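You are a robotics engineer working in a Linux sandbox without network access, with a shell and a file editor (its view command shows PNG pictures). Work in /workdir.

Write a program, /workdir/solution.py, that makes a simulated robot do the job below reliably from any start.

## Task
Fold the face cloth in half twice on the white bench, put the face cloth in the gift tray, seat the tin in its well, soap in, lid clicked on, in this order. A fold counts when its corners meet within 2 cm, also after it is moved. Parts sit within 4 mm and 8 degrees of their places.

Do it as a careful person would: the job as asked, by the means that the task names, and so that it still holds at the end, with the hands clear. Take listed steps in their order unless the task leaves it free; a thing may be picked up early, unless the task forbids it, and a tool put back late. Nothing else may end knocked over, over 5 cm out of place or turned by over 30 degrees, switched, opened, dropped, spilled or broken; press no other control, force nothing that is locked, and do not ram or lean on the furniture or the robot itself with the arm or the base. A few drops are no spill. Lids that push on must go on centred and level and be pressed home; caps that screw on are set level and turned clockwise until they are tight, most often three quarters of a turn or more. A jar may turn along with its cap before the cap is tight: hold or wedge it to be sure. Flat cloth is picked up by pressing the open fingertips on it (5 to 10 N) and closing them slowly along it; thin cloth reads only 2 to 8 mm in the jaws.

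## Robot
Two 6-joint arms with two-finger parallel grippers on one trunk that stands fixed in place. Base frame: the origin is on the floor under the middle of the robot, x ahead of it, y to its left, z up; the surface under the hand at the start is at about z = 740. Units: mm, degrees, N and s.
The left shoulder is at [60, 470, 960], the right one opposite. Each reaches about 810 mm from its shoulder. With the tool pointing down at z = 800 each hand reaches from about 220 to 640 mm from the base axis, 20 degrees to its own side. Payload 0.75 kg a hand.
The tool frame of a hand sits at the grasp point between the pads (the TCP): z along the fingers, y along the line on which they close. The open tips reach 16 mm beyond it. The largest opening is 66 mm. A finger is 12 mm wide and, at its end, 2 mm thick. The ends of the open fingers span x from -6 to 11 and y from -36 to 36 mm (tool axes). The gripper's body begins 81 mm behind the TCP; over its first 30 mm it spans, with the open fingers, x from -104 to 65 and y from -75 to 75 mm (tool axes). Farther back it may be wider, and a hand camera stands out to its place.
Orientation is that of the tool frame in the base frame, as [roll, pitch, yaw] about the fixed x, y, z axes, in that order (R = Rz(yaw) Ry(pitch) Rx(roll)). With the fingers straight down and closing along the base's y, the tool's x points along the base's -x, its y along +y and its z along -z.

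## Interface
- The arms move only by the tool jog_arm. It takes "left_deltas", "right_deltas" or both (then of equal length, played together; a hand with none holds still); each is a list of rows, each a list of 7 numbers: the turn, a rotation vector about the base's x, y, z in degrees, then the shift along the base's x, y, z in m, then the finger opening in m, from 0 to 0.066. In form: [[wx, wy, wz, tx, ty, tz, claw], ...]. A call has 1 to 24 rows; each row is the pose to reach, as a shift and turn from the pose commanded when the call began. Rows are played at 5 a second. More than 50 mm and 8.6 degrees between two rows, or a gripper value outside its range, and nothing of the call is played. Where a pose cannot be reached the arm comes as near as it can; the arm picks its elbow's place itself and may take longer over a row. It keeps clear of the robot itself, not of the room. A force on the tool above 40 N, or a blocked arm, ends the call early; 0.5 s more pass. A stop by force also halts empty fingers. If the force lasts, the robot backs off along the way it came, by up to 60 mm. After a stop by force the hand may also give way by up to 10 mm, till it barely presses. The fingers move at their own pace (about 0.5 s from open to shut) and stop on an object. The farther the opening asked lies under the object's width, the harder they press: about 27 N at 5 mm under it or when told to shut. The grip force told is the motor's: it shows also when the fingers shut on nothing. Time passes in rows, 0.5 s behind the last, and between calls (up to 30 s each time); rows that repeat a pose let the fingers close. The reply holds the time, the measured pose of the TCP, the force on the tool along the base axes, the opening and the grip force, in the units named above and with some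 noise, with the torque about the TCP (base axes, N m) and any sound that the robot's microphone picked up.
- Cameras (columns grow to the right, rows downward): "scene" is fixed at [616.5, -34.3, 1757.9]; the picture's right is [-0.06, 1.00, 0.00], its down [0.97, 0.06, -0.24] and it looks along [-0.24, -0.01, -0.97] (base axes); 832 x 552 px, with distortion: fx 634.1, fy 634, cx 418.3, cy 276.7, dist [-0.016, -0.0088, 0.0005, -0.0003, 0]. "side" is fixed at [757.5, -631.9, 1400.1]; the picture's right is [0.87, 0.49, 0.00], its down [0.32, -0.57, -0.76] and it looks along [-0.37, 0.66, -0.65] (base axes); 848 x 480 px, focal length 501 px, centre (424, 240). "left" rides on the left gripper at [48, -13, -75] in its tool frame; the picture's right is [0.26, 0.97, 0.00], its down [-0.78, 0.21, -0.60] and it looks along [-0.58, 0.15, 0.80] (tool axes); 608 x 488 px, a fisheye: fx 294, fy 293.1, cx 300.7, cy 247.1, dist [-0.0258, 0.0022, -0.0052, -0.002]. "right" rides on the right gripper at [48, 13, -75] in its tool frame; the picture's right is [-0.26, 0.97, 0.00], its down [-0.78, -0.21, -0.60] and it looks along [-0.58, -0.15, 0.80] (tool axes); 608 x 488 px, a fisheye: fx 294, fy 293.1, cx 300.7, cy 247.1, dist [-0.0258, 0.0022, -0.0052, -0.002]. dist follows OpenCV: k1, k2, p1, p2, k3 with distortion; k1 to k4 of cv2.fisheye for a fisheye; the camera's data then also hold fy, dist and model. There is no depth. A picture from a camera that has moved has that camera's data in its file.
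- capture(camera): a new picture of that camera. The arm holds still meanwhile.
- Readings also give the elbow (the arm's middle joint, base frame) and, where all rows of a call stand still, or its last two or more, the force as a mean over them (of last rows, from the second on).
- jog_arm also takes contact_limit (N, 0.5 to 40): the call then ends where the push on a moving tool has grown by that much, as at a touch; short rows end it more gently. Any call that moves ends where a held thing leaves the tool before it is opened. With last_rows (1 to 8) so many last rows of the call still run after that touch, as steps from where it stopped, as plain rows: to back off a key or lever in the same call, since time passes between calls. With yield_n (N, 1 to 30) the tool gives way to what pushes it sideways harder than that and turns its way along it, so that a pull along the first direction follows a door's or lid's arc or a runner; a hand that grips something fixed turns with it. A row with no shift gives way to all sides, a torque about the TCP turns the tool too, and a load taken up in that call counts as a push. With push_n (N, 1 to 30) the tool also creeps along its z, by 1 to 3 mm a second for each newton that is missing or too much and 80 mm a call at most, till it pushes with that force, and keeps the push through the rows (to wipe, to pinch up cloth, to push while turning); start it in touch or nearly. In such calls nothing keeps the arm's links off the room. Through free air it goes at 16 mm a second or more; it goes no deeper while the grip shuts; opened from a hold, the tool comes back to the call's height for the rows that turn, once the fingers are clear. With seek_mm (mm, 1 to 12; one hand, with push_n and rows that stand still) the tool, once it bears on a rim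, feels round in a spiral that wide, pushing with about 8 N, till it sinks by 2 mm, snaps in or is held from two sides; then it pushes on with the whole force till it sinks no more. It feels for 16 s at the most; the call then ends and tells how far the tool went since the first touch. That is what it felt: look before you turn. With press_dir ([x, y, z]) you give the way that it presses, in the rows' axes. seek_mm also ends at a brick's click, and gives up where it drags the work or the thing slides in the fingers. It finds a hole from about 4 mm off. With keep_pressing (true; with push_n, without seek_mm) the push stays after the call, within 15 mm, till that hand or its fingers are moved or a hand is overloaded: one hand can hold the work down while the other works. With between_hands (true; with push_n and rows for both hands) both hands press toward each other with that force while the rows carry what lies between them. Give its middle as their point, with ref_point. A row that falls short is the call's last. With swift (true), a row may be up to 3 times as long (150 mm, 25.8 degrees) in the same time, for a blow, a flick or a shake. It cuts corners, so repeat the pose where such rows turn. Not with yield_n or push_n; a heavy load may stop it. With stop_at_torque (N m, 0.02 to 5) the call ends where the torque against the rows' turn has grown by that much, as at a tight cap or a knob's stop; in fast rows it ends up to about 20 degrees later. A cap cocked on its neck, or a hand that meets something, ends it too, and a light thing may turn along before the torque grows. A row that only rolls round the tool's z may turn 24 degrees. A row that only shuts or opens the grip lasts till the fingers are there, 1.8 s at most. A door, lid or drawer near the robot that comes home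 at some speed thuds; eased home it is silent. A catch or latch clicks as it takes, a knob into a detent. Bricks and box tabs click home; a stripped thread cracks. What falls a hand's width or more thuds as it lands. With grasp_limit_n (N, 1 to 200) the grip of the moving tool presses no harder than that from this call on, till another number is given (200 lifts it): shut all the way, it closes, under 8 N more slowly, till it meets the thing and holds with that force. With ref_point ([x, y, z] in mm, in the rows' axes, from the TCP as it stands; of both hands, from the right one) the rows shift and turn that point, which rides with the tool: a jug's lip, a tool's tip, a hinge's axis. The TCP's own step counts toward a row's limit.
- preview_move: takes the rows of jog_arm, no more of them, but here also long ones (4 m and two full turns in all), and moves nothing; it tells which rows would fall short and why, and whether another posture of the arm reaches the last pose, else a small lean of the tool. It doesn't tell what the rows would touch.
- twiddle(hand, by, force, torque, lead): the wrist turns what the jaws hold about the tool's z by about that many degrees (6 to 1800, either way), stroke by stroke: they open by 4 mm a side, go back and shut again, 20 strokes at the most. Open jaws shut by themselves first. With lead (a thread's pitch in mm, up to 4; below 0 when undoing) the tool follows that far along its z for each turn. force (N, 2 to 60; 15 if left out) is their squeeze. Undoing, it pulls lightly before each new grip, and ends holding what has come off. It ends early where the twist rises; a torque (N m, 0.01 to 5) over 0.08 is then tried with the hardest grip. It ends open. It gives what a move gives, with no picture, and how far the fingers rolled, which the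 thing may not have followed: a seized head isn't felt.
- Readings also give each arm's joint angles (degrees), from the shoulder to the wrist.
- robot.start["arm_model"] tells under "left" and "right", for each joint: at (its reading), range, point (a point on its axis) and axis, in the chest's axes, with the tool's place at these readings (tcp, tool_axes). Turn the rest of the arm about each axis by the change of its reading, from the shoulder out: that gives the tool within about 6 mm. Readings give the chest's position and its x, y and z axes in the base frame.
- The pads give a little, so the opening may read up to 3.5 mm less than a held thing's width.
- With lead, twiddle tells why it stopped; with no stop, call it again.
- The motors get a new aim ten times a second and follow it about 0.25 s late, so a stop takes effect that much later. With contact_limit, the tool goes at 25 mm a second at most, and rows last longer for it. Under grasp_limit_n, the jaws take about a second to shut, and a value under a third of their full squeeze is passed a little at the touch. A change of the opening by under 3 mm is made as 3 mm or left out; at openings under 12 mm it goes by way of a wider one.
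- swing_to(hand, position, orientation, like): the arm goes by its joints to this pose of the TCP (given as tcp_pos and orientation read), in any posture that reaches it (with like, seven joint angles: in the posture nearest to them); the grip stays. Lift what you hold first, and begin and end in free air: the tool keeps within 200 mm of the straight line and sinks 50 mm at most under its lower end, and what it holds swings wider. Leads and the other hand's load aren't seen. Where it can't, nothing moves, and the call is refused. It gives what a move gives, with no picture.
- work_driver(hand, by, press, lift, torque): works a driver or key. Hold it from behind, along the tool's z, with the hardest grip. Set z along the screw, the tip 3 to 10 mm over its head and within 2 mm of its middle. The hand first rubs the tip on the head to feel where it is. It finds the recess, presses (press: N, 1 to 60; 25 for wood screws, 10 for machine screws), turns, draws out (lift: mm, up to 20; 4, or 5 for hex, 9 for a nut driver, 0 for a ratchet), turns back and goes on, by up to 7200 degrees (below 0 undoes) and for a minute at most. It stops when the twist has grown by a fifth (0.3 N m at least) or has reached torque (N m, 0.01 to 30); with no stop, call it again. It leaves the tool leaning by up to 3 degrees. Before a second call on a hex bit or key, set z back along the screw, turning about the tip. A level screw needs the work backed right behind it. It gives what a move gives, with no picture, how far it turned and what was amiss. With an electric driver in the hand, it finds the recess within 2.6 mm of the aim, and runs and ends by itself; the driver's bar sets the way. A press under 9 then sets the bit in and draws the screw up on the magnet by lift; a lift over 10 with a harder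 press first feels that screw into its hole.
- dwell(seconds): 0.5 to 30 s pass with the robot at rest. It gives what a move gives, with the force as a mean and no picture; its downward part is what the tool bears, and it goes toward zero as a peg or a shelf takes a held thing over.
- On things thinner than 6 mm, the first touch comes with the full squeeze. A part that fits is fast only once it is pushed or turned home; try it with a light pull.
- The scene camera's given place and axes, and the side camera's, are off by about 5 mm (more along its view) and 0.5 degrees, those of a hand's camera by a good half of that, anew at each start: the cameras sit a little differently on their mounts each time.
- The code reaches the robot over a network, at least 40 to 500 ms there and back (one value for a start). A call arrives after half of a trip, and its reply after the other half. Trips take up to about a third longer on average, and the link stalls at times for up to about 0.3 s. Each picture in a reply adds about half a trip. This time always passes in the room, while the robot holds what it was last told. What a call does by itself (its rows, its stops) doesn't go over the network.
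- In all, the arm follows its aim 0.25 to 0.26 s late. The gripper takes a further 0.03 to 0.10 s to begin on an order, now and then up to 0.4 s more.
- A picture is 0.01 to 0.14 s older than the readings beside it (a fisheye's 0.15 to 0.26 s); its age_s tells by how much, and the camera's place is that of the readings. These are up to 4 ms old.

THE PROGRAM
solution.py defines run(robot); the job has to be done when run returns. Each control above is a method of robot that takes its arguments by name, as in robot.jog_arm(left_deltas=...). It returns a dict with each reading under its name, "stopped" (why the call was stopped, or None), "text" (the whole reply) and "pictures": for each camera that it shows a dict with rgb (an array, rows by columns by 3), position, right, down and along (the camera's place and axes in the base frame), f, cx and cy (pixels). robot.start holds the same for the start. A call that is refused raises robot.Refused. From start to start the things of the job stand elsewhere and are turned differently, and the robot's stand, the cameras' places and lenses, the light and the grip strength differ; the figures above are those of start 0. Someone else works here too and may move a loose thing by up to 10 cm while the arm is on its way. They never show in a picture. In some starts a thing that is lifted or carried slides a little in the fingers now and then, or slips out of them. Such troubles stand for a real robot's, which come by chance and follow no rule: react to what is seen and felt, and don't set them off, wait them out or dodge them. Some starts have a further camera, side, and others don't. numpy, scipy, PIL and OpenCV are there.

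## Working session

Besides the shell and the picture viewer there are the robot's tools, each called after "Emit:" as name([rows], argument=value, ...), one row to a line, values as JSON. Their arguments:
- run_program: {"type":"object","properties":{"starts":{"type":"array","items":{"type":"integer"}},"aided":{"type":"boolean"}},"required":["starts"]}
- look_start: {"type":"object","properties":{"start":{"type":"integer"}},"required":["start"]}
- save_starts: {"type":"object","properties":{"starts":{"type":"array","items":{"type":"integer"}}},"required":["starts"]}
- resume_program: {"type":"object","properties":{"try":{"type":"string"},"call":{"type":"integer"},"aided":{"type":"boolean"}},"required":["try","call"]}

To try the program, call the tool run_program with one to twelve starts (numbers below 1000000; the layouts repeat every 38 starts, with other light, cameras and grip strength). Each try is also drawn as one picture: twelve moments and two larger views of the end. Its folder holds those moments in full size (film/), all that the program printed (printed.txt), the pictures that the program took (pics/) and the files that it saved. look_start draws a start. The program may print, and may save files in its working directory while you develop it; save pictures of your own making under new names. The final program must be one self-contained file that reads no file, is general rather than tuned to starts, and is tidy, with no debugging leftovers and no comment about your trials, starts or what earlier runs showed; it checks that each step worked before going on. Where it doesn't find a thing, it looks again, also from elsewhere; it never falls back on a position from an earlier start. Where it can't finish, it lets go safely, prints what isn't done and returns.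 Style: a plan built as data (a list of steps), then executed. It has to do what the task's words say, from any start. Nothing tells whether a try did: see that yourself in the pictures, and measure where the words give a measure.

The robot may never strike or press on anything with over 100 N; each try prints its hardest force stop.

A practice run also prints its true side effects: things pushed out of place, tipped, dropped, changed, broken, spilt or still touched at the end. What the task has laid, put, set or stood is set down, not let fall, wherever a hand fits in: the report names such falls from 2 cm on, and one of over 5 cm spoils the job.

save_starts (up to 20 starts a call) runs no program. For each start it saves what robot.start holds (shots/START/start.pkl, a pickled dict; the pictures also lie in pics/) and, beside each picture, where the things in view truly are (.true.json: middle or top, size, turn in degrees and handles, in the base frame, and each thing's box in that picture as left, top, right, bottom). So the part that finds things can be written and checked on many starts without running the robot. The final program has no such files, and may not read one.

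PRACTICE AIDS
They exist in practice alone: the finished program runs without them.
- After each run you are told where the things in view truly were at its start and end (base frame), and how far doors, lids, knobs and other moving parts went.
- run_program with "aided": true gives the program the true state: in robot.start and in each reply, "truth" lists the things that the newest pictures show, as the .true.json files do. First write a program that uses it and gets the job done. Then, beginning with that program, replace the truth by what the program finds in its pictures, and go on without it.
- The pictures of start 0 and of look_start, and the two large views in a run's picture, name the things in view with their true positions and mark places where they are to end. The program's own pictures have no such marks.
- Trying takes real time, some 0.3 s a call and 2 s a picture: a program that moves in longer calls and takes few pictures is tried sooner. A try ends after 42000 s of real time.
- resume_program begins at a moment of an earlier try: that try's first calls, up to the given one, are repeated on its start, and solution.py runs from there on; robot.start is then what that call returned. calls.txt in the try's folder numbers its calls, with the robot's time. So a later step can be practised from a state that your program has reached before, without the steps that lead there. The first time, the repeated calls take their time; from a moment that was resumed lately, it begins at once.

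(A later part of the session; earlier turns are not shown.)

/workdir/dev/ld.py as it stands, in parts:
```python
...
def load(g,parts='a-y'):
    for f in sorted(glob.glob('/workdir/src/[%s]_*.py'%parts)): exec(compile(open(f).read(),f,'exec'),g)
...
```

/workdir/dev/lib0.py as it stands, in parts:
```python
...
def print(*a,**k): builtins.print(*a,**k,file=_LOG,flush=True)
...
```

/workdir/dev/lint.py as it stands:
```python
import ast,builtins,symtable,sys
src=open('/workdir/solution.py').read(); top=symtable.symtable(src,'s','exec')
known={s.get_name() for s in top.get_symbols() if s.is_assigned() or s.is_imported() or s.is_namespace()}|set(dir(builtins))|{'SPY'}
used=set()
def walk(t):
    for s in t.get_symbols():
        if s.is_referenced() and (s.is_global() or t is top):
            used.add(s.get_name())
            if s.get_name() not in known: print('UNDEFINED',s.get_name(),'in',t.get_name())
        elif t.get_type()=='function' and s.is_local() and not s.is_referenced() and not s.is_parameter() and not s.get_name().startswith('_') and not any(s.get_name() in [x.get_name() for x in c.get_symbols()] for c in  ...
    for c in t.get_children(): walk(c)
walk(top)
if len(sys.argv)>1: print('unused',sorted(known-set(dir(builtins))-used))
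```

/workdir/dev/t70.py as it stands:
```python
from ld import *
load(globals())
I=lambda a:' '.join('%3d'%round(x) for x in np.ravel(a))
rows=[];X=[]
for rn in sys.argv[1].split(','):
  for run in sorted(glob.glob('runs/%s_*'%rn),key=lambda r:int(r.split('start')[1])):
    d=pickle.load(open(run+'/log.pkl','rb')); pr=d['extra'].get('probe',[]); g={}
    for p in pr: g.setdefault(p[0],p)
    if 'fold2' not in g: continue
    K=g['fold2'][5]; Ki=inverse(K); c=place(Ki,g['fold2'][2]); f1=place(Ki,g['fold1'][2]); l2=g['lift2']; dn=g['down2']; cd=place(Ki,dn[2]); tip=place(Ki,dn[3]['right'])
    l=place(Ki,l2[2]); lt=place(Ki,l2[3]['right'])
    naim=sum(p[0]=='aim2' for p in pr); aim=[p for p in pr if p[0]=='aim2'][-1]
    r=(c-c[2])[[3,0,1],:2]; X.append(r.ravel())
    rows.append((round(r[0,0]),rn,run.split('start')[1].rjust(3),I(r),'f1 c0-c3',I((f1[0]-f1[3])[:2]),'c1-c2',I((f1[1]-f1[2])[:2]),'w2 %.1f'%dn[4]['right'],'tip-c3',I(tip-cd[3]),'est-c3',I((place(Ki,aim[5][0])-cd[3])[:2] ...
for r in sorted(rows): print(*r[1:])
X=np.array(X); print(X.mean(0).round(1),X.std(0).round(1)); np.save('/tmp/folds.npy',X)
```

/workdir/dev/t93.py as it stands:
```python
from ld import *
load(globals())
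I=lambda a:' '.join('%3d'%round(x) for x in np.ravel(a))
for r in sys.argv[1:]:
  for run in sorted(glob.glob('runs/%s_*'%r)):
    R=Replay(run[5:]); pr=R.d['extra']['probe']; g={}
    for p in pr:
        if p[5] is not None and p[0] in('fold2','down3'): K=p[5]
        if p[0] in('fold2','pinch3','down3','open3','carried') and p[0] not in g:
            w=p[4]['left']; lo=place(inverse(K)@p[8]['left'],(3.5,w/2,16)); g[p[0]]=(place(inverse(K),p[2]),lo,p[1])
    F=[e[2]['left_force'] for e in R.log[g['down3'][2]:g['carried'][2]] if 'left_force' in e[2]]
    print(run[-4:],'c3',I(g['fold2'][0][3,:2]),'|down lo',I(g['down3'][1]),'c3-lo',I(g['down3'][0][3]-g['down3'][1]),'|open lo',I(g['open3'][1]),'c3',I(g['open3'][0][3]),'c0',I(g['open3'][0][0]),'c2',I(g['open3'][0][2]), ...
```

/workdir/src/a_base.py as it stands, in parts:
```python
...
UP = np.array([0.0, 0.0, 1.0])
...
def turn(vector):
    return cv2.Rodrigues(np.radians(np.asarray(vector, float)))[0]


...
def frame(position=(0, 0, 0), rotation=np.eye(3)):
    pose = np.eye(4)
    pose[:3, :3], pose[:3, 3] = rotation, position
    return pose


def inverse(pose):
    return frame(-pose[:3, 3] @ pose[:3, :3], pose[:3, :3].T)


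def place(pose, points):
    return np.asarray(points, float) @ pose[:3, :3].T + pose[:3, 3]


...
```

```bash
cd /workdir; python3 dev/t93.py 048 | cut -c1-175; python3 dev/t68.py 048 | cut -d'|' -f2,5-;
cat > dev/t96.py <<'EOF'
# final corner offsets in D, and the best common shifts of the folds
from ld import *
load(globals())
I=lambda a:' '.join('%5.1f'%x for x in np.ravel(a)); A=[];B=[]
for r in sys.argv[1:]:
  for run in sorted(glob.glob('runs/%s_*'%r)):
    pr=pickle.load(open(run+'/log.pkl','rb'))['extra']['probe']; g={}
    for p in pr: g.setdefault(p[0],p)
    if 'carried' not in g: continue
    for L,t in((A,'fold2'),(B,'carried')):
        c=place(inverse(g[t][5]@frame(rotation=turn(UP*45))),g[t][2]); L.append((c-c[3])[:,:2])
A,B=np.array(A),np.array(B)
for n,X in(('before',A),('after',B),('delta',B-A)):
    print(n,'K rel c3: c0 c1 c2',I(X[:,:3].mean(0)),'sd',I(X[:,:3].std(0)),'| c1-c2',I((X[:,1]-X[:,2]).mean(0)),I((X[:,1]-X[:,2]).std(0)))
from scipy.optimize import minimize
def sp(X,p):
    X=X.copy(); X[:,0]+=p[:2]; X[:,1]+=p[:2]*[-1,1]+p[2:]; X[:,2]+=p[2:]; return np.linalg.norm(X[:,:,None]-X[:,None],axis=3).max((1,2))
res=minimize(lambda p:np.mean(sp(B,p)**4)+.5*np.mean(sp(A,p)**4),np.zeros(4),method='Powell').x
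print('best shift: hem (x,y), top half (x,y)',I(res)); print(np.sort(sp(B,np.zeros(4))).round()); print(np.sort(sp(B,res)).round(),np.sort(sp(A,res)).round())
EOF
python3 dev/t96.py 048
```

```text
2128 c3   1  -2 |down lo  46  -1  35 c3-lo   0  -4   1 |open lo  21  -2  17 c3  26  -7  17 c0  10  -4  38 c2  14  10  47 |end c3  14 -16   3 c2   9   0  21 F  -2   1   2
2129 c3  -3   2 |down lo  44   4  32 c3-lo  -1  -6   1 |open lo  21   1  15 c3  26 -10  11 c0  11  -7  33 c2  13   2  40 |end c3  29 -12   3 c2  12  -4  23 F   0   0   2
2130 c3  -1   8 |down lo  50   1  33 c3-lo   1  -2   2 |open lo  24   0  15 c3  27  -2  18 c0  21 -10  27 c2  20  -2  58 |end c3  12 -10   3 c2  10 -13  25 F  -2   0   1
2135 c3   1   6 |down lo  50  -2  34 c3-lo   2  -1   0 |open lo  26  -3  16 c3  28  -4  17 c0  17  -4  39 c2  23  -6  56 |end c3  14 -13   3 c2   8  -6  23 F   1   0   1
2136 c3   2   6 |down lo  48   1  35 c3-lo   0   8   1 |open lo  24   1  17 c3  28   4  17 c0  21  -1  26 c2  13   2  55 |end c3  25  -5  10 c2   7  -1  40 F   1   0  -1
2145 c3  -1   1 |down lo  47   0  34 c3-lo   1  -7  -1 |open lo  22   0  16 c3  24 -11  12 c0  14  -8  31 c2  22  -4  47 |end c3  13 -18   3 c2  12  -7  23 F   1  -1   2
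2146 c3   1   5 |down lo  48  -2  34 c3-lo   2   0   0 |open lo  21  -2  14 c3  24  -1  15 c0  16  -6  25 c2  19   2  49 |end c3  16 -13   3 c2  13  -8  27 F   0   1   2
2148 c3  -1   0 |down lo  48   2  37 c3-lo   0  -1   0 |open lo  24   1  18 c3  28  -4  16 c0   9  -4  41 c2  12   2  48 |end c3  26 -15   4 c2  12  -4  32 F   0   0   2
2149 c3   2   9 |down lo  52  -2  36 c3-lo   0   3   3 |open lo  27  -3  17 c3  30  -5  19 c0  18 -16  34 c2  20 -21  45 |end c3  29 -13   3 c2  18 -26  20 F  -1  -1   1
2157 c3   0  -1 |down lo  48  -2  35 c3-lo   2  -2  -2 |open lo  24  -3  18 c3  28  -4  17 c0  21  -4  26 c2  22   9  54 |end c3  20 -15   3 c2  10  -3  22 F   0   0   1
2163 c3   0   7 |down lo  49  -2  34 c3-lo   0   1  -1 |open lo  24  -3  15 c3  28  -6  10 c0  12  -8  35 c2  16  -4  42 |end c3  23 -16   3 c2  14  -8  27 F   0   0   1
2165 c3   4   6 |down lo  47  -1  34 c3-lo   3   1  -3 |open lo  23  -2  16 c3  24  -8   3 c0  22  -5  23 c2  23  -5  52 |end c3  21 -12   3 c2  13 -11  23 F  -2  -1   2
st|before c3 c0 c1 (xy rel c2)|dx 3 0 1|dy 3 0 1|mean|z|spread
2128.0| -5 -10  -8  -9  -7 -15| 11   5   6| -6  -5  -3| 14  -6|  3   7  13  21| 16  18
2129.0| -8  -4 -12  -4  -8 -11| 25  12   6| -5  -8  -1| 23 -11|  3   3  10  23| 13  19
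2130.0| -8   8 -14   0  -7  -6| 10   7   5| -4  -7  -2|  8 -13|  3   6  14  25| 14  14
2135.0| -4   3  -7   3  -8 -10| 10   2   4|-10  -7  -3|  7  -7|  3   8  11  23| 14  14
2136.0| -1   3  -9  -4  -4  -3| 19  16   5| -7  -8  -3| 16  -3| 10  14  27  40| 10  18
2145.0| -9  -4 -13  -4  -8  -6| 10   2   5| -8  -4  -3| 12 -10|  3   7  14  23| 14  14
2146.0| -8   3 -13   0  -8  -8| 12   6   8| -8  -7  -6| 14  -9|  3   6  16  27| 13  14
2148.0| -4  -1 -10  -5  -5 -11| 19   5   6| -9  -7  -1| 17 -11|  4  18  30  32| 12  19
2149.0|  0  14  -5   6  -4  -3| 11   1   5| -1  -3  -1| 19 -18|  3   7  13  20| 17  20
2157.0| -6  -7 -11  -7  -8 -10| 16   7   6| -5  -4  -2| 13  -5|  3   6  13  22| 13  15
2163.0| -8   1 -12  -3  -4 -11| 16   6   8| -9  -5  -5| 17 -10|  3   7  16  27| 13  17
2165.0| -5   8 -14   4 -13  -4| 13   9   7| -9 -10  -3| 15  -9|  3   5  11  23| 15  16
before K rel c3: c0 c1 c2  -5.8   1.4  -7.5  -5.6   3.1  -4.8 sd   3.1   1.9   4.1   3.5   5.7   4.2 | c1-c2 -10.7  -0.8   3.0   3.0
after K rel c3: c0 c1 c2 -11.1   7.4 -10.7   2.9  -2.3  10.1 sd   4.0   4.0   4.4   5.9   6.6   6.4 | c1-c2  -8.4  -7.2   3.1   3.7
delta K rel c3: c0 c1 c2  -5.3   6.0  -3.2   8.6  -5.4  14.9 sd   2.7   3.4   2.9   3.8   3.6   3.6 | c1-c2   2.2  -6.3   0.9   1.7
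best shift: hem (x,y), top half (x,y)  -0.2   0.5   0.9  -0.6
[14. 14. 14. 14. 15. 16. 17. 18. 18. 19. 19. 20.]
[14. 14. 14. 15. 15. 15. 17. 17. 17. 18. 19. 20.] [11. 13. 13. 13. 14. 14. 15. 15. 16. 16. 16. 17.]
```

```bash
cd /workdir; cat > dev/t97.py <<'EOF'
# Monte Carlo: fold scatter (runs in argv[1]) + carry deltas (runs in argv[2]); best biases
from ld import *
load(globals())
from scipy.optimize import minimize
I=lambda a:' '.join('%5.1f'%x for x in np.ravel(a))
def get(r):
    A=[];B=[]
    for run in sorted(glob.glob('runs/%s_*'%r)):
        try: pr=pickle.load(open(run+'/log.pkl','rb'))['extra']['probe']
        except Exception: continue
        g={}
        for p in pr: g.setdefault(p[0],p)
        if 'carried' not in g: continue
        for L,t in((A,'fold2'),(B,'carried')):
            c=place(inverse(g[t][5]@frame(rotation=turn(UP*45))),g[t][2]); L.append((c-c[3])[:3,:2].ravel())
    return np.array(A),np.array(B)
F=[get(r)[0] for r in sys.argv[1].split(',')]; Dl=np.vstack([np.subtract(*get(r)[::-1]) for r in sys.argv[2].split(',')])
mean=F[-1].mean(0) if len(sys.argv)<4 else np.vstack(F[-int(sys.argv[3]):]).mean(0); C=np.cov(np.vstack([f-f.mean(0) for f in F]).T)
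for f in F: print('folds',I(f.mean(0)))
print('sd   ',I(np.sqrt(np.diag(C)))); print('delta',I(Dl.mean(0)),'sd',I(Dl.std(0)))
rs=np.random.RandomState(0); A=rs.multivariate_normal(mean,C,20000); Dn=rs.multivariate_normal(Dl.mean(0),np.cov(Dl.T),20000)
def sp(X,p):
    X=np.c_[X,np.zeros((len(X),2))].reshape(-1,4,2).copy(); X[:,0]+=[p[0],p[1]]; X[:,1]+=[-p[0]+p[3],p[2]+p[4]]; X[:,2]+=p[3:5]; return np.linalg.norm(X[:,:,None]-X[:,None],axis=3).max((1,2))
sg=lambda s:1/(1+np.exp(-(s-20)))
rep=lambda p:'after>20 %.1f%%  before>20 %.1f%%'%(100*np.mean(sp(A+Dn,p)>20),100*np.mean(sp(A,p)>20))
print('now',rep(np.zeros(5)))
for w in(0.3,1):
    p=minimize(lambda p:np.mean(sg(sp(A+Dn,p)))+w*np.mean(sg(sp(A,p))),np.zeros(5),method='Powell').x
    print('w',w,'hem x, c0 y, c1 y, top x, top y',I(p),rep(p))
EOF
python3 dev/t97.py 046,047,048 048 2
```

```text
folds  -5.0   2.0  -4.2  -3.6   6.9  -2.4
folds  -5.0   0.5  -5.2  -5.3   4.4  -3.7
folds  -5.8   1.4  -7.5  -5.6   3.1  -4.8
sd      3.3   2.6   3.7   4.4   5.3   5.1
delta  -5.3   6.0  -3.2   8.6  -5.4  14.9 sd   2.7   3.4   2.9   3.8   3.6   3.6
now after>20 18.0%  before>20 1.7%
w 0.3 hem x, c0 y, c1 y, top x, top y   1.4  -4.9   4.8   1.5  -6.6 after>20 6.7%  before>20 6.0%
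w 1 hem x, c0 y, c1 y, top x, top y   0.9  -4.2   4.1   0.9  -4.6 after>20 8.6%  before>20 3.0%
```

```bash
cd /workdir; cat >> dev/t97.py <<'EOF'
if len(sys.argv)>4:
    A0,D0=A.copy(),Dn.copy()
    def best(name):
        p=minimize(lambda p:np.mean(sg(sp(A+Dn,p)))+.7*np.mean(sg(sp(A,p))),np.zeros(5),method='Powell').x
        print('%-28s'%name,I(p),rep(p),'either %.1f%%'%(100*np.mean((sp(A,p)>20)|(sp(A+Dn,p)>20))))
    best('as is')
    Dn=D0.mean(0)+(D0-D0.mean(0))*.6; best('carry noise x0.6')
    Dn=D0-D0.mean(0)*.4; best('carry mean x0.6'); Dn=D0
    t=(A0[:,4:6]-mean[4:6])*.35; A=A0-np.c_[t*0,t,t]; best('fold2 noise x0.65')
    A=A0+[4,0,4,0,0,0]; best('hem slack 8')
EOF
python3 dev/t97.py 046,047,048 048 2 x | tail -5; python3 dev/t70.py 047,048 | cut -c5-190
```

```text
as is                          1.1  -4.4   4.2   1.1  -5.2 after>20 7.9%  before>20 3.7% either 10.2%
carry noise x0.6               0.7  -3.5   4.4   0.5  -4.6 after>20 3.7%  before>20 3.0% either 5.7%
carry mean x0.6                0.2  -3.5   3.8  -0.2  -2.4 after>20 4.8%  before>20 1.6% either 5.5%
fold2 noise x0.65              1.2  -5.6   3.9   1.6  -6.1 after>20 2.8%  before>20 0.5% either 3.1%
hem slack 8                    0.5  -4.3   4.0   0.4  -5.1 after>20 3.2%  before>20 2.8% either 5.5%
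2127 -10  -4 -13  -6  -6 -11 f1 c0-c3  -4  -6 c1-c2  -6  -8 w2 6.5 tip-c3  85 -26  16 est-c3  -1   0 c2-tip -34  61  27 c2end-tip -75  30 z  15  22 2
2145  -9  -4 -13  -4  -8  -6 f1 c0-c3  -4  -1 c1-c2  -4  -3 w2 6.8 tip-c3  81 -22  18 est-c3  -1   0 c2-tip -28  51  36 c2end-tip -72  26 z  15  23 2
2125  -8   1 -14  -1  -6  -7 f1 c0-c3  -5  -3 c1-c2  -4  -4 w2 6.5 tip-c3  80 -24  16 est-c3  -4  -2 c2-tip -16  50  39 c2end-tip -70  24 z  15  21 2
2129  -8  -4 -12  -4  -8 -11 f1 c0-c3  -4  -1 c1-c2  -4  -3 w2 5.9 tip-c3  86 -25  15 est-c3   1   2 c2-tip -25  64  33 c2end-tip -78  29 z  15  22 2
2130  -8   8 -14   0  -7  -6 f1 c0-c3  -6  -7 c1-c2 -13  -1 w2 6.7 tip-c3  85 -23  16 est-c3  -2  -3 c2-tip -20  61  24 c2end-tip -77  16 z  14  24 2
2146  -8   3 -13   0  -8  -8 f1 c0-c3  -3  -4 c1-c2  -9  -4 w2 6.7 tip-c3  82 -27  19 est-c3  -2  -3 c2-tip -29  62  11 c2end-tip -73  22 z  14  24 2
2163  -8   1 -12  -3  -4 -11 f1 c0-c3  -5  -5 c1-c2  -6 -11 w2 5.7 tip-c3  83 -26  18 est-c3  -3  -6 c2-tip -44  52  28 c2end-tip -75  25 z  15  22 2
2090  -7  -7 -10  -7  -8  -7 f1 c0-c3  -2  -1 c1-c2  -4  -3 w2 6.3 tip-c3  81 -18  16 est-c3  -2   4 c2-tip -32  55  34 c2end-tip -74  26 z  15  22 2
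2098  -7  -5  -8  -6  -7 -11 f1 c0-c3  -4  -3 c1-c2  -7  -7 w2 6.0 tip-c3  87 -23  15 est-c3   0   2 c2-tip -47  49  35 c2end-tip -80  28 z  14  22 2
2110  -7   0 -14  -7  -9  -5 f1 c0-c3  -9  -8 c1-c2 -11  -3 w2 5.9 tip-c3  83 -16  16 est-c3  -2   4 c2-tip -19  57   8 c2end-tip -75  16 z  15  25 2
2092  -6   1  -9  -5  -6  -7 f1 c0-c3  -3  -9 c1-c2  -8  -6 w2 6.5 tip-c3  88 -29  16 est-c3   0  -1 c2-tip -13  50  44 c2end-tip -82  29 z  15  21 2
2107  -6  -2  -9  -4  -1 -10 f1 c0-c3  -2  -5 c1-c2  -2 -11 w2 6.6 tip-c3  85 -29  17 est-c3   2  -4 c2-tip -25  55  42 c2end-tip -77  32 z  15  21 2
2108  -6   7  -9   1  -3  -7 f1 c0-c3  -3  -7 c1-c2  -8  -7 w2 5.9 tip-c3  84 -29  17 est-c3  -2  -5 c2-tip -39  53  32 c2end-tip -78  22 z  14  21 2
2157  -6  -7 -11  -7  -8 -10 f1 c0-c3  -5   0 c1-c2  -4  -3 w2 6.1 tip-c3  83 -18  17 est-c3  -3   6 c2-tip -28  53  34 c2end-tip -78  24 z  15  22 2
2111  -5   6 -12  -2  -6  -1 f1 c0-c3  -7 -11 c1-c2 -13  -3 w2 6.5 tip-c3  83 -22  17 est-c3  -4  -4 c2-tip -32  61   6 c2end-tip -79  16 z  15  24 2
2128  -5 -10  -8  -9  -7 -15 f1 c0-c3  -2   1 c1-c2   0  -5 w2 6.4 tip-c3  83 -20  18 est-c3  -1   4 c2-tip -39  59  30 c2end-tip -76  30 z  14  22 2
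2165  -5   8 -14   4 -13  -4 f1 c0-c3  -9  -5 c1-c2 -14  -4 w2 5.9 tip-c3  83 -21  16 est-c3  -6  -1 c2-tip -21  58  18 c2end-tip -78  13 z  13  26 2
2097  -4  -3  -9  -3  -7 -11 f1 c0-c3  -5  -1 c1-c2  -4  -3 w2 5.5 tip-c3  82 -22  18 est-c3  -2   3 c2-tip -21  54  37 c2end-tip -77  25 z  14  22 2
2119  -4   1  -7  -5  -2  -7 f1 c0-c3  -2  -6 c1-c2  -6  -8 w2 6.7 tip-c3  83 -20  17 est-c3  -1   0 c2-tip -32  52  33 c2end-tip -76  21 z  15  22 2
2135  -4   3  -7   3  -8 -10 f1 c0-c3  -5  -3 c1-c2  -5  -3 w2 6.1 tip-c3  83 -30  16 est-c3  -2   1 c2-tip -29  60  35 c2end-tip -80  28 z  13  22 2
2148  -4  -1 -10  -5  -5 -11 f1 c0-c3  -5  -5 c1-c2  -6  -4 w2 6.5 tip-c3  85 -15  17 est-c3  -1   6 c2-tip -23  57  29 c2end-tip -81  17 z  15  22 2
2136  -1   3  -9  -4  -4  -3 f1 c0-c3  -5 -10 c1-c2 -13  -8 w2 6.6 tip-c3  83 -19  18 est-c3  -5  -4 c2-tip -21  63   6 c2end-tip -81  16 z  14  23 2
2149   0  14  -5   6  -4  -3 f1 c0-c3  -5 -10 c1-c2 -10  -5 w2 6.2 tip-c3  85 -25  19 est-c3  -3  -4 c2-tip -24  60  23 c2end-tip -84  11 z  14  22 2
2091   1  -2  -1   0  -6 -11 f1 c0-c3  -1   1 c1-c2  -2  -5 w2 6.2 tip-c3  82 -25  17 est-c3   1   3 c2-tip -50  52  32 c2end-tip -83  27 z  13  21 2
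.7   0.3 -10.2  -2.8  -6.3  -8. ] [2.5 5.5 3.2 3.8 2.4 3.3]
```

```bash
cd /workdir; ls; ls src; wc -l src/*; cat dev/build.sh; cat src/g_fold.py
```

```text
__pycache__
dev
pics
runs
shots
solution.py
src
start0
a_base.py
b_view.py
c_parts.py
d_cloth.py
e_arm.py
f_cal.py
g_fold.py
h_pack.py
y_plan.py
  115 src/a_base.py
  275 src/b_view.py
  121 src/c_parts.py
   85 src/d_cloth.py
  259 src/e_arm.py
  160 src/f_cal.py
  307 src/g_fold.py
  349 src/h_pack.py
   50 src/y_plan.py
 1721 total
#!/bin/bash
# build.sh [experiment]  -> solution.py
cd /workdir
if [ -n "$1" ]; then cat src/[a-y]_*.py dev/hooks.py dev/$1.py > solution.py; else cat src/[a-y]_*.py | grep -vE '^\s*(probe|note)\(' > solution.py; fi
python3 -m py_compile solution.py && python3 dev/lint.py && wc -l solution.py


# ---------------------------------------------------------------- folding the cloth

CLOTH = 302.0         # side of the square
LAYER = 4.5           # thickness, lying

# A hem is pinched with the outer finger this far outside it. It unrolls forward when it is let go, so the fingers
# stop short of the goal. The inner layers gain length in the second fold, which the shifts aside allow for.
Fold = namedtuple("Fold", "layers opening outside roll push short aside height release")
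FIRST = Fold(layers=1, opening=40, outside=7, roll=3, push=6, short=35, aside=8.5, height=14, release=26)
SECOND = Fold(layers=2, opening=50, outside=8, roll=6, push=7, short=41, aside=-4.5, height=22, release=30)
ARC = ((136, 94), (96, 87), (60, 68), (32, 41), (12, 16), (0, 0))   # how far short of its goal and above it a hem travels


def lies_as(outline, length, breadth):
    """Whether the outline is about that of a rectangle of this size."""
    sides = sorted(cv2.minAreaRect(outline[:, :2].astype(np.float32))[1], reverse=True)
    note("size", sides, area_of(outline) / (length * breadth))
    return np.all(np.abs(np.subtract(sides, (length, breadth)) - 5) < 28) and area_of(outline) > 0.8 * length * breadth


def survey_cloth(job, folds):
    """The outline of the cloth, which has to lie as after so many folds."""
    outline = job.search("cloth", lambda view: cloth_outline(view, (3.0, 6.0, 10.0)[folds]))
    if not lies_as(outline, CLOTH / 2 ** (folds // 2), CLOTH / 2 ** ((folds + 1) // 2)):
        raise Trouble("the cloth does not lie %s" % ("spread out", "folded once", "folded twice")[folds])
    return outline


def check_unmoved(job, outline):
    """Whatever the hands leave in sight of the cloth has to be within its outline."""
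    now = cloth_outline(job.rig.look("scene"), outline[0, 2] - BENCH)
    polygon = outline[:, :2].astype(np.float32)
    beyond = [] if now is None else [-cv2.pointPolygonTest(polygon, tuple(point), True) for point in now[::4, :2].tolist()]
    note("unmoved", len(beyond), np.sort(beyond)[-8:])
    if np.sum(np.greater(beyond, 7)) > 6:
        raise Trouble("the cloth has moved")


def check_hold(job, hands, least_width):
    if any(job.rig.arms[hand].width < least_width for hand in hands):
        raise Trouble("the fingers do not hold all of the cloth")


def edge_point(outline, point, outward):
    """Where the outline ends in that direction, on the line through the point."""
    band = outline[np.abs((outline - point) @ np.cross(UP, outward)) < 6]
    return level(point + outward * np.max((band - point) @ outward), BENCH) if len(band) else level(point, BENCH)


def folding_site(scene, outline):
    """The place of the cloth's far left corner for folding: close to the left shoulder and clear of the other things."""
    near_edge, right_edge = bench_edges(scene, outline)
    things = clutter(scene)
    things = things[(things[:, 0] > near_edge + 20) & (things[:, 1] > outline[:, 1].mean())]
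    site = np.array([max(near_edge + 148, 425), max(right_edge + 322, 50), BENCH])
    while site[1] > right_edge + 309 and np.sum(np.all((things - site)[:, :2] < 45, 1)) >= 4:
        site[1] -= 4
    return site


def pinch(job, outline, grips, fold):
    """Lowers the open fingers onto the cloth, presses and closes them along it."""
    rig = job.rig
    rig.go({hand: [moved(pose, UP * (LAYER * fold.layers + 16))] for hand, pose in grips.items()},
           within=2, opening=fold.opening, hold=1)
    check_unmoved(job, outline)
    for hand, pose in grips.items():
        arm, press = rig.arms[hand], dict(push_n=fold.push, press_dir=[0, 0, -1])
        rig.follow({hand: [moved(arm.pose, UP * (pose[2, 3] + fold.layers - arm.pose[2, 3]))]}, step=6)
        for _ in range(4):
            height = arm.pose[2, 3]
            rig.grip([hand], fold.opening, 3, **press)
            if height - arm.pose[2, 3] < 2 and arm.force[2] > fold.push - 1:
                break
        closing = [[0.0] * 6 + [share * fold.opening / 1000] for share in (1, 0.8, 0.6, 0.4, 0)]
        rig.jog({hand: closing}, grasp_limit_n=200, **press)


def fold_away(job):
    """The first fold: both hands take the near corners, draw the cloth within reach and lay them on the far ones."""
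    rig = job.rig
    outline = survey_cloth(job, 0)
    corners, site = corners_of(outline), folding_site(job.scene, outline)
    job.free_spot = site + (-60, -70, 0)
    across = unit(corners[0] - corners[1])
    ahead, grips = np.cross(across, UP), {}
    for hand, corner in zip(HANDS, corners):
        point = edge_point(outline, corner - SIDE[hand] * across * 20, -ahead) + ahead * (FIRST.opening / 2 - FIRST.outside)
        grips[hand] = reaching(rig.arms[hand], point, azimuth_of(ahead) - 90 * SIDE[hand], 10, SIDE[hand] * FIRST.roll)
    rig.follow({hand: [moved(grips[hand], UP * 110)] for hand in HANDS}, opening=FIRST.opening)
    pinch(job, outline, grips, FIRST)
    taut_span = (rig.left.tips - rig.right.tips) @ across + 10
    aside = ((rig.left.tips + rig.right.tips) / 2 - corners[:2].mean(0)) @ across + FIRST.aside
    job.way_down = {hand: [moved(grips[hand], UP * 8)] for hand in HANDS}
    rig.follow({hand: [moved(grips[hand], UP * 45)] for hand in HANDS}, step=15)
    probe(job, "lift1")
    check_hold(job, HANDS, 1.9)

    def hem(middles, azimuth):
        return {hand: [reaching(rig.arms[hand], middle + heading(azimuth + 90 * SIDE[hand]) * taut_span / 2,
                                azimuth - 90 * SIDE[hand], 10) for middle in middles] for hand in HANDS}

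    job.way_down = hem([site + (-back - FIRST.short, -CLOTH / 2, height + FIRST.height) for back, height in ARC], 0)
    rig.follow(hem([site + (-169, -CLOTH / 2, 30), site + (-204, -CLOTH / 2, 125)], 0), step=20, hold=1)
    drawn = cloth_outline(rig.look("scene"))
    if drawn is None:
        raise Trouble("the cloth is out of sight")
    far = dict(zip(HANDS, corners_of(drawn, 0)[:1:-1]))
    across = unit(far["left"] - far["right"])
    ahead = np.cross(across, UP)
    goal = level((far["left"] + far["right"]) / 2, BENCH + FIRST.height) - ahead * FIRST.short + across * aside
    probe(job, "drag", (np.array([far["right"], far["left"]]), site))
    lay_hem(job, hem([goal - ahead * back + UP * height for back, height in ARC], azimuth_of(ahead)), far, ahead)


def lay_hem(job, arcs, far, ahead):
    """Takes the hem along its arcs, follows the far corners where they slide ahead, and lets go."""
    rig, slid = job.rig, dict.fromkeys(HANDS, 0.0)
    shallow = {hand: np.interp(rig.arms[hand].width, [2.65, 2.95], [15, 0]) for hand in HANDS}   # a thin hold unrolls less

    def stations(first):
        return {hand: [moved(pose, ahead * (shallow[hand] + slid[hand])) for pose in arcs[hand][first:]] for hand in HANDS}

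    job.way_down = stations(-1)
    rig.go(stations(0), step=20, hold=1)
    for _ in range(4):
        ends = {hand: cloth_end(rig.look(hand), far[hand], ahead, -SIDE[hand] * np.arange(4, 30, 2)) or 0.0 for hand in HANDS}
        note("ends", ends, shallow)
        if max(ends[hand] - slid[hand] for hand in HANDS) < 4:
            break
        slid = {hand: max(ends[hand], slid[hand]) for hand in HANDS}
        rig.go(stations(-2), step=15, hold=1)
    probe(job, "down1", slid)
    job.way_down = {}
    rig.grip(HANDS, FIRST.release)
    rig.follow({hand: [moved(stations(-1)[hand][0], ahead * 5 + UP * 25), arcs[hand][2]] for hand in HANDS}, step=20)


def fold_across(job):
    """The second fold: the right hand takes the middle of the right edge and lays it on the left one."""
    rig, arm = job.rig, job.rig.right
    outline = survey_cloth(job, 1)
    corners = corners_of(outline)
    probe(job, "fold1", corners)
    across = unit(corners[3] - corners[2])
    ahead = np.cross(across, UP)
    point = edge_point(outline, corners[2] - ahead * 73, -across) + across * (SECOND.opening / 2 - SECOND.outside)
    grip = reaching(arm, point, azimuth_of(ahead), 0, SECOND.roll)
    rig.follow({"right": [moved(grip, UP * 90)], "left": [job.aim("left", corners[3] - across * 10, 220, -15, 25)]},
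               opening=SECOND.opening)
    pinch(job, outline, {"right": grip}, SECOND)
    stagger = np.clip(np.linalg.norm(corners[3] - corners[2]) - CLOTH, 0, 14)   # the top layer hides so much of the goal
    offset = (ahead * ((arm.tips - corners[2]) @ ahead + SECOND.aside) - across * (SECOND.short + 0.7 * stagger)
              + UP * SECOND.height)
    job.way_down = {"right": [moved(grip, UP * 12)]}
    rig.follow({"right": [moved(grip, UP * 35 + across * 20)]}, step=15)
    probe(job, "lift2")
    check_hold(job, ["right"], 3.8)

    def hem(stations):
        return {"right": [reaching(arm, corner + offset - across * back + UP * height, azimuth_of(ahead))
                          for back, height in stations]}

    corner, rest = level(corners[3], BENCH), ARC[-2:]
    job.way_down = hem(rest)
    rig.follow(hem(((205, 55), (175, 78)) + ARC[:-2]), step=20, hold=1)
    for _ in range(3):
        view = rig.look("left")
        corner = corner + across * (cloth_end(view, corner + UP * 3, across, np.arange(8, 30, 2)) or 0.0)
        corner = corner + ahead * (cloth_end(view, corner + UP * 6, ahead, -np.arange(6, 22, 2)) or 0.0)
        gap = corner + offset - arm.tips
        probe(job, "aim2", (corner, gap))
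        if gap @ across < 4.5 and gap[2] > -15:
            break
        rig.follow(hem(rest), step=15, hold=1)
        rest = ARC[-1:]
    probe(job, "down2")
    job.way_down, job.bottom_corner = {}, corner
    rig.grip(["right"], SECOND.release)
    rig.follow(hem(((-5, 25), (40, 90))), step=20)


def cloth_is_halved(job):
    return survey_cloth(job, 1) is not None


def cloth_is_quartered(job):
    return survey_cloth(job, 2) is not None


# ---------------------------------------------------------------- carrying the cloth
#
# The open corner, where all four layers end, has a frame: it lies at the tip of the lowest layer, with x along the diagonal.

PIN = (54.0, 0.0, 14.5)                         # where the upper fingertip pins the layers
SCOOP_OPENINGS = np.arange(66.0, 23.0, -3.0)
GRIP_DEPTH, GRIP_WIDTH = 41.0, 10.0             # how far the lower fingertip gets under the corner, and what the jaws then hold
SLOPE = 56.0                                    # of the fingers, from the scoop on
CORNER_IN_TRAY = frame((COMPARTMENT_X - 83, -49, TRAY_FLOOR), turn(UP * 27))
DRAPE = ((119, 215), (110, 168), (83, 130), (53, 92), (26, 58), (9, 34))   # inward and upward, from hanging to laid


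def open_corner(job, outline):
    """The open corner's frame, on the bench or on the floor of the tray, and by how much other layers may overhang it."""
    in_tray = over_tray(job, outline.mean(0))
    corners = corners_of(outline, azimuth_of(job.tray[:3, 1]) + 90 if in_tray else 0)
    inward = azimuth_of(corners[2] + corners[3] - corners[0] - corners[1]) - 135
    outer = frame(level(outer_corner(outline, inward + 180), BENCH + TRAY_FLOOR * in_tray), turn(UP * inward))
    seen = place(inverse(outer), job.bottom_corner)[:2]
    tip = 0.75 * seen + (2.5, 0) if np.linalg.norm(seen) < 25 else np.array([5.0, 4.0])
    return outer @ frame((max(tip[0], 0), 0.6 * tip[1], 0)), max(tip[0], 0)


def scooping(corner, lean):
    """Poses in which the upper fingertip stays on the cloth while the lower one slides in under the corner."""
    rolls = -np.degrees(np.arcsin(PIN[2] / (SCOOP_OPENINGS + 2)))
    return [corner @ tool_pose(PIN, 90, lean, roll, np.add(FINGERTIPS, (0, -opening / 2, 0)))
            for opening, roll in zip(SCOOP_OPENINGS, rolls)]


def lower_tip_at(arm, corner, point, lean, opening):
    return tilted_into_reach(arm, corner @ tool_pose(point, 90, lean, SLOPE - 90, np.add(FINGERTIPS, (0, opening / 2, 0))))


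def clamp_corner(job, outline, corner, overhang, lean):
    """The left hand takes all four layers by their faces, after pushing back those that overhang too far."""
    rig, arm, scoop = job.rig, job.rig.left, scooping(corner, lean)
    inside = nudged(scoop[0], np.r_[UP * 3, corner[:3, 1] * -8], place(scoop[0], np.add(FINGERTIPS, (0, OPEN / 2, 0))))
    outside = moved(inside, corner[:3, 0] * -max(PIN[0] + overhang + 8 - OPEN, 0))
    rig.follow({"left": [tilted_into_reach(arm, moved(outside, UP * 110)), moved(outside, UP * 50)]},
               step=40, opening=SCOOP_OPENINGS[0], grasp_limit_n=200)
    rig.settle("left", moved(outside, UP * 21), within=2, tries=2)
    probe(job, "hover3", None)
    check_unmoved(job, outline)
    rig.follow({"left": [outside, outside, inside, scoop[0]]}, step=5, hold=1)
    for _ in range(4):
        height = arm.pose[2, 3]
        rig.press("left", 4, [arm.opening] * 3)
        if height - arm.pose[2, 3] < 1.5:
            break
    probe(job, "touch3", None)
    rig.trace("left", [moved(pose, UP * (arm.pose[2, 3] - scoop[0][2, 3])) for pose in scoop], SCOOP_OPENINGS)
    probe(job, "under3", None)
    rig.grip(["left"], 0, 3)
    probe(job, "pinch3", None)


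def draping(arm, corner, lean):
    """The poses that let the hanging cloth down and draw it out, until its open corner is above this frame."""
    return [lower_tip_at(arm, corner, (GRIP_DEPTH, 0, height) + heading(12) * inward, lean, GRIP_WIDTH) for inward, height in DRAPE]


def lay_corner(job, corner, lean):
    """Lets the hanging cloth down. The jaws open and leave slowly, so that the lowest layer unfolds along with the lower finger."""
    rig, arm = job.rig, job.rig.left
    path = draping(arm, corner, lean)
    job.way_down = {"left": path[-1:]}
    rig.follow({"left": path[1:]}, step=15, hold=1)
    for _ in range(3):
        if arm.pose[2, 3] - path[-1][2, 3] > 2.5:
            rig.sink("left", min(arm.pose[2, 3] - path[-1][2, 3], 10))
    probe(job, "down3", corner)
    job.way_down, corner = {}, moved(corner, level(arm.pose[:3, 3] - path[-1][:3, 3], 0))
    rig.jog({"left": [[0.0] * 6 + [min(opening, OPEN) / 1000] for opening in np.linspace(13, 86, 24).tolist()]})
    probe(job, "open3", corner)
    way_out = [lower_tip_at(arm, corner, (inward, 0, height), lean, OPEN) for inward, height in ((6, 21), (-10, 32), (-18, 60), (-18, 120))]
    rig.follow({"left": way_out[:2]}, step=3)
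    rig.follow({"left": way_out[2:]}, step=15)
    probe(job, "carried", corner)


def carry_cloth(job):
    """Lifts the folded cloth by its open corner and lays it into the tray's compartment."""
    rig, arm = job.rig, job.rig.left
    outline = survey_cloth(job, 2)
    update_tray(job, job.scene)
    corner, overhang = open_corner(job, outline)
    probe(job, "fold2", corner)
    lean = arm.least_lean(lambda lean: [moved(scooping(corner, lean)[end], UP * 30) for end in (0, -1)])
    note("lean", lean, "overhang", overhang)
    clamp_corner(job, outline, corner, overhang, lean)
    way_back = draping(arm, corner, lean)
    job.way_down = {"left": way_back[-1:]}
    rig.follow({"left": way_back[-2:-1]}, step=15, hold=1)
    probe(job, "lift3", corner)
    check_hold(job, ["left"], 6.5)
    job.way_down = {"left": way_back}
    rig.follow({"left": way_back[-3::-1]}, step=18, hold=3)
    probe(job, "hang3", corner)
    lean /= 2   # which keeps the wrist from stretching straight over the tray
    for _ in range(4):
        corner = job.tray @ CORNER_IN_TRAY
        above = draping(arm, corner, lean)[0]
        rig.follow({"left": [arm.raised_to(above[2, 3]), above]}, step=22, hold=2)
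        if update_tray(job, rig.look("scene")) < 8:
            return lay_corner(job, corner, lean)
    raise Trouble("the tray does not stay in place")


def cloth_is_in_tray(job):
    outline = survey_cloth(job, 2)
    update_tray(job, job.scene)
    spread = np.abs(place(inverse(job.tray), outline)[:, :2] - (COMPARTMENT_X, 0)).max(0)
    note("in tray", spread)
    return np.all(spread < (DIVIDER_X - COMPARTMENT_X + 3, TRAY_HALF[1] - 3))
```

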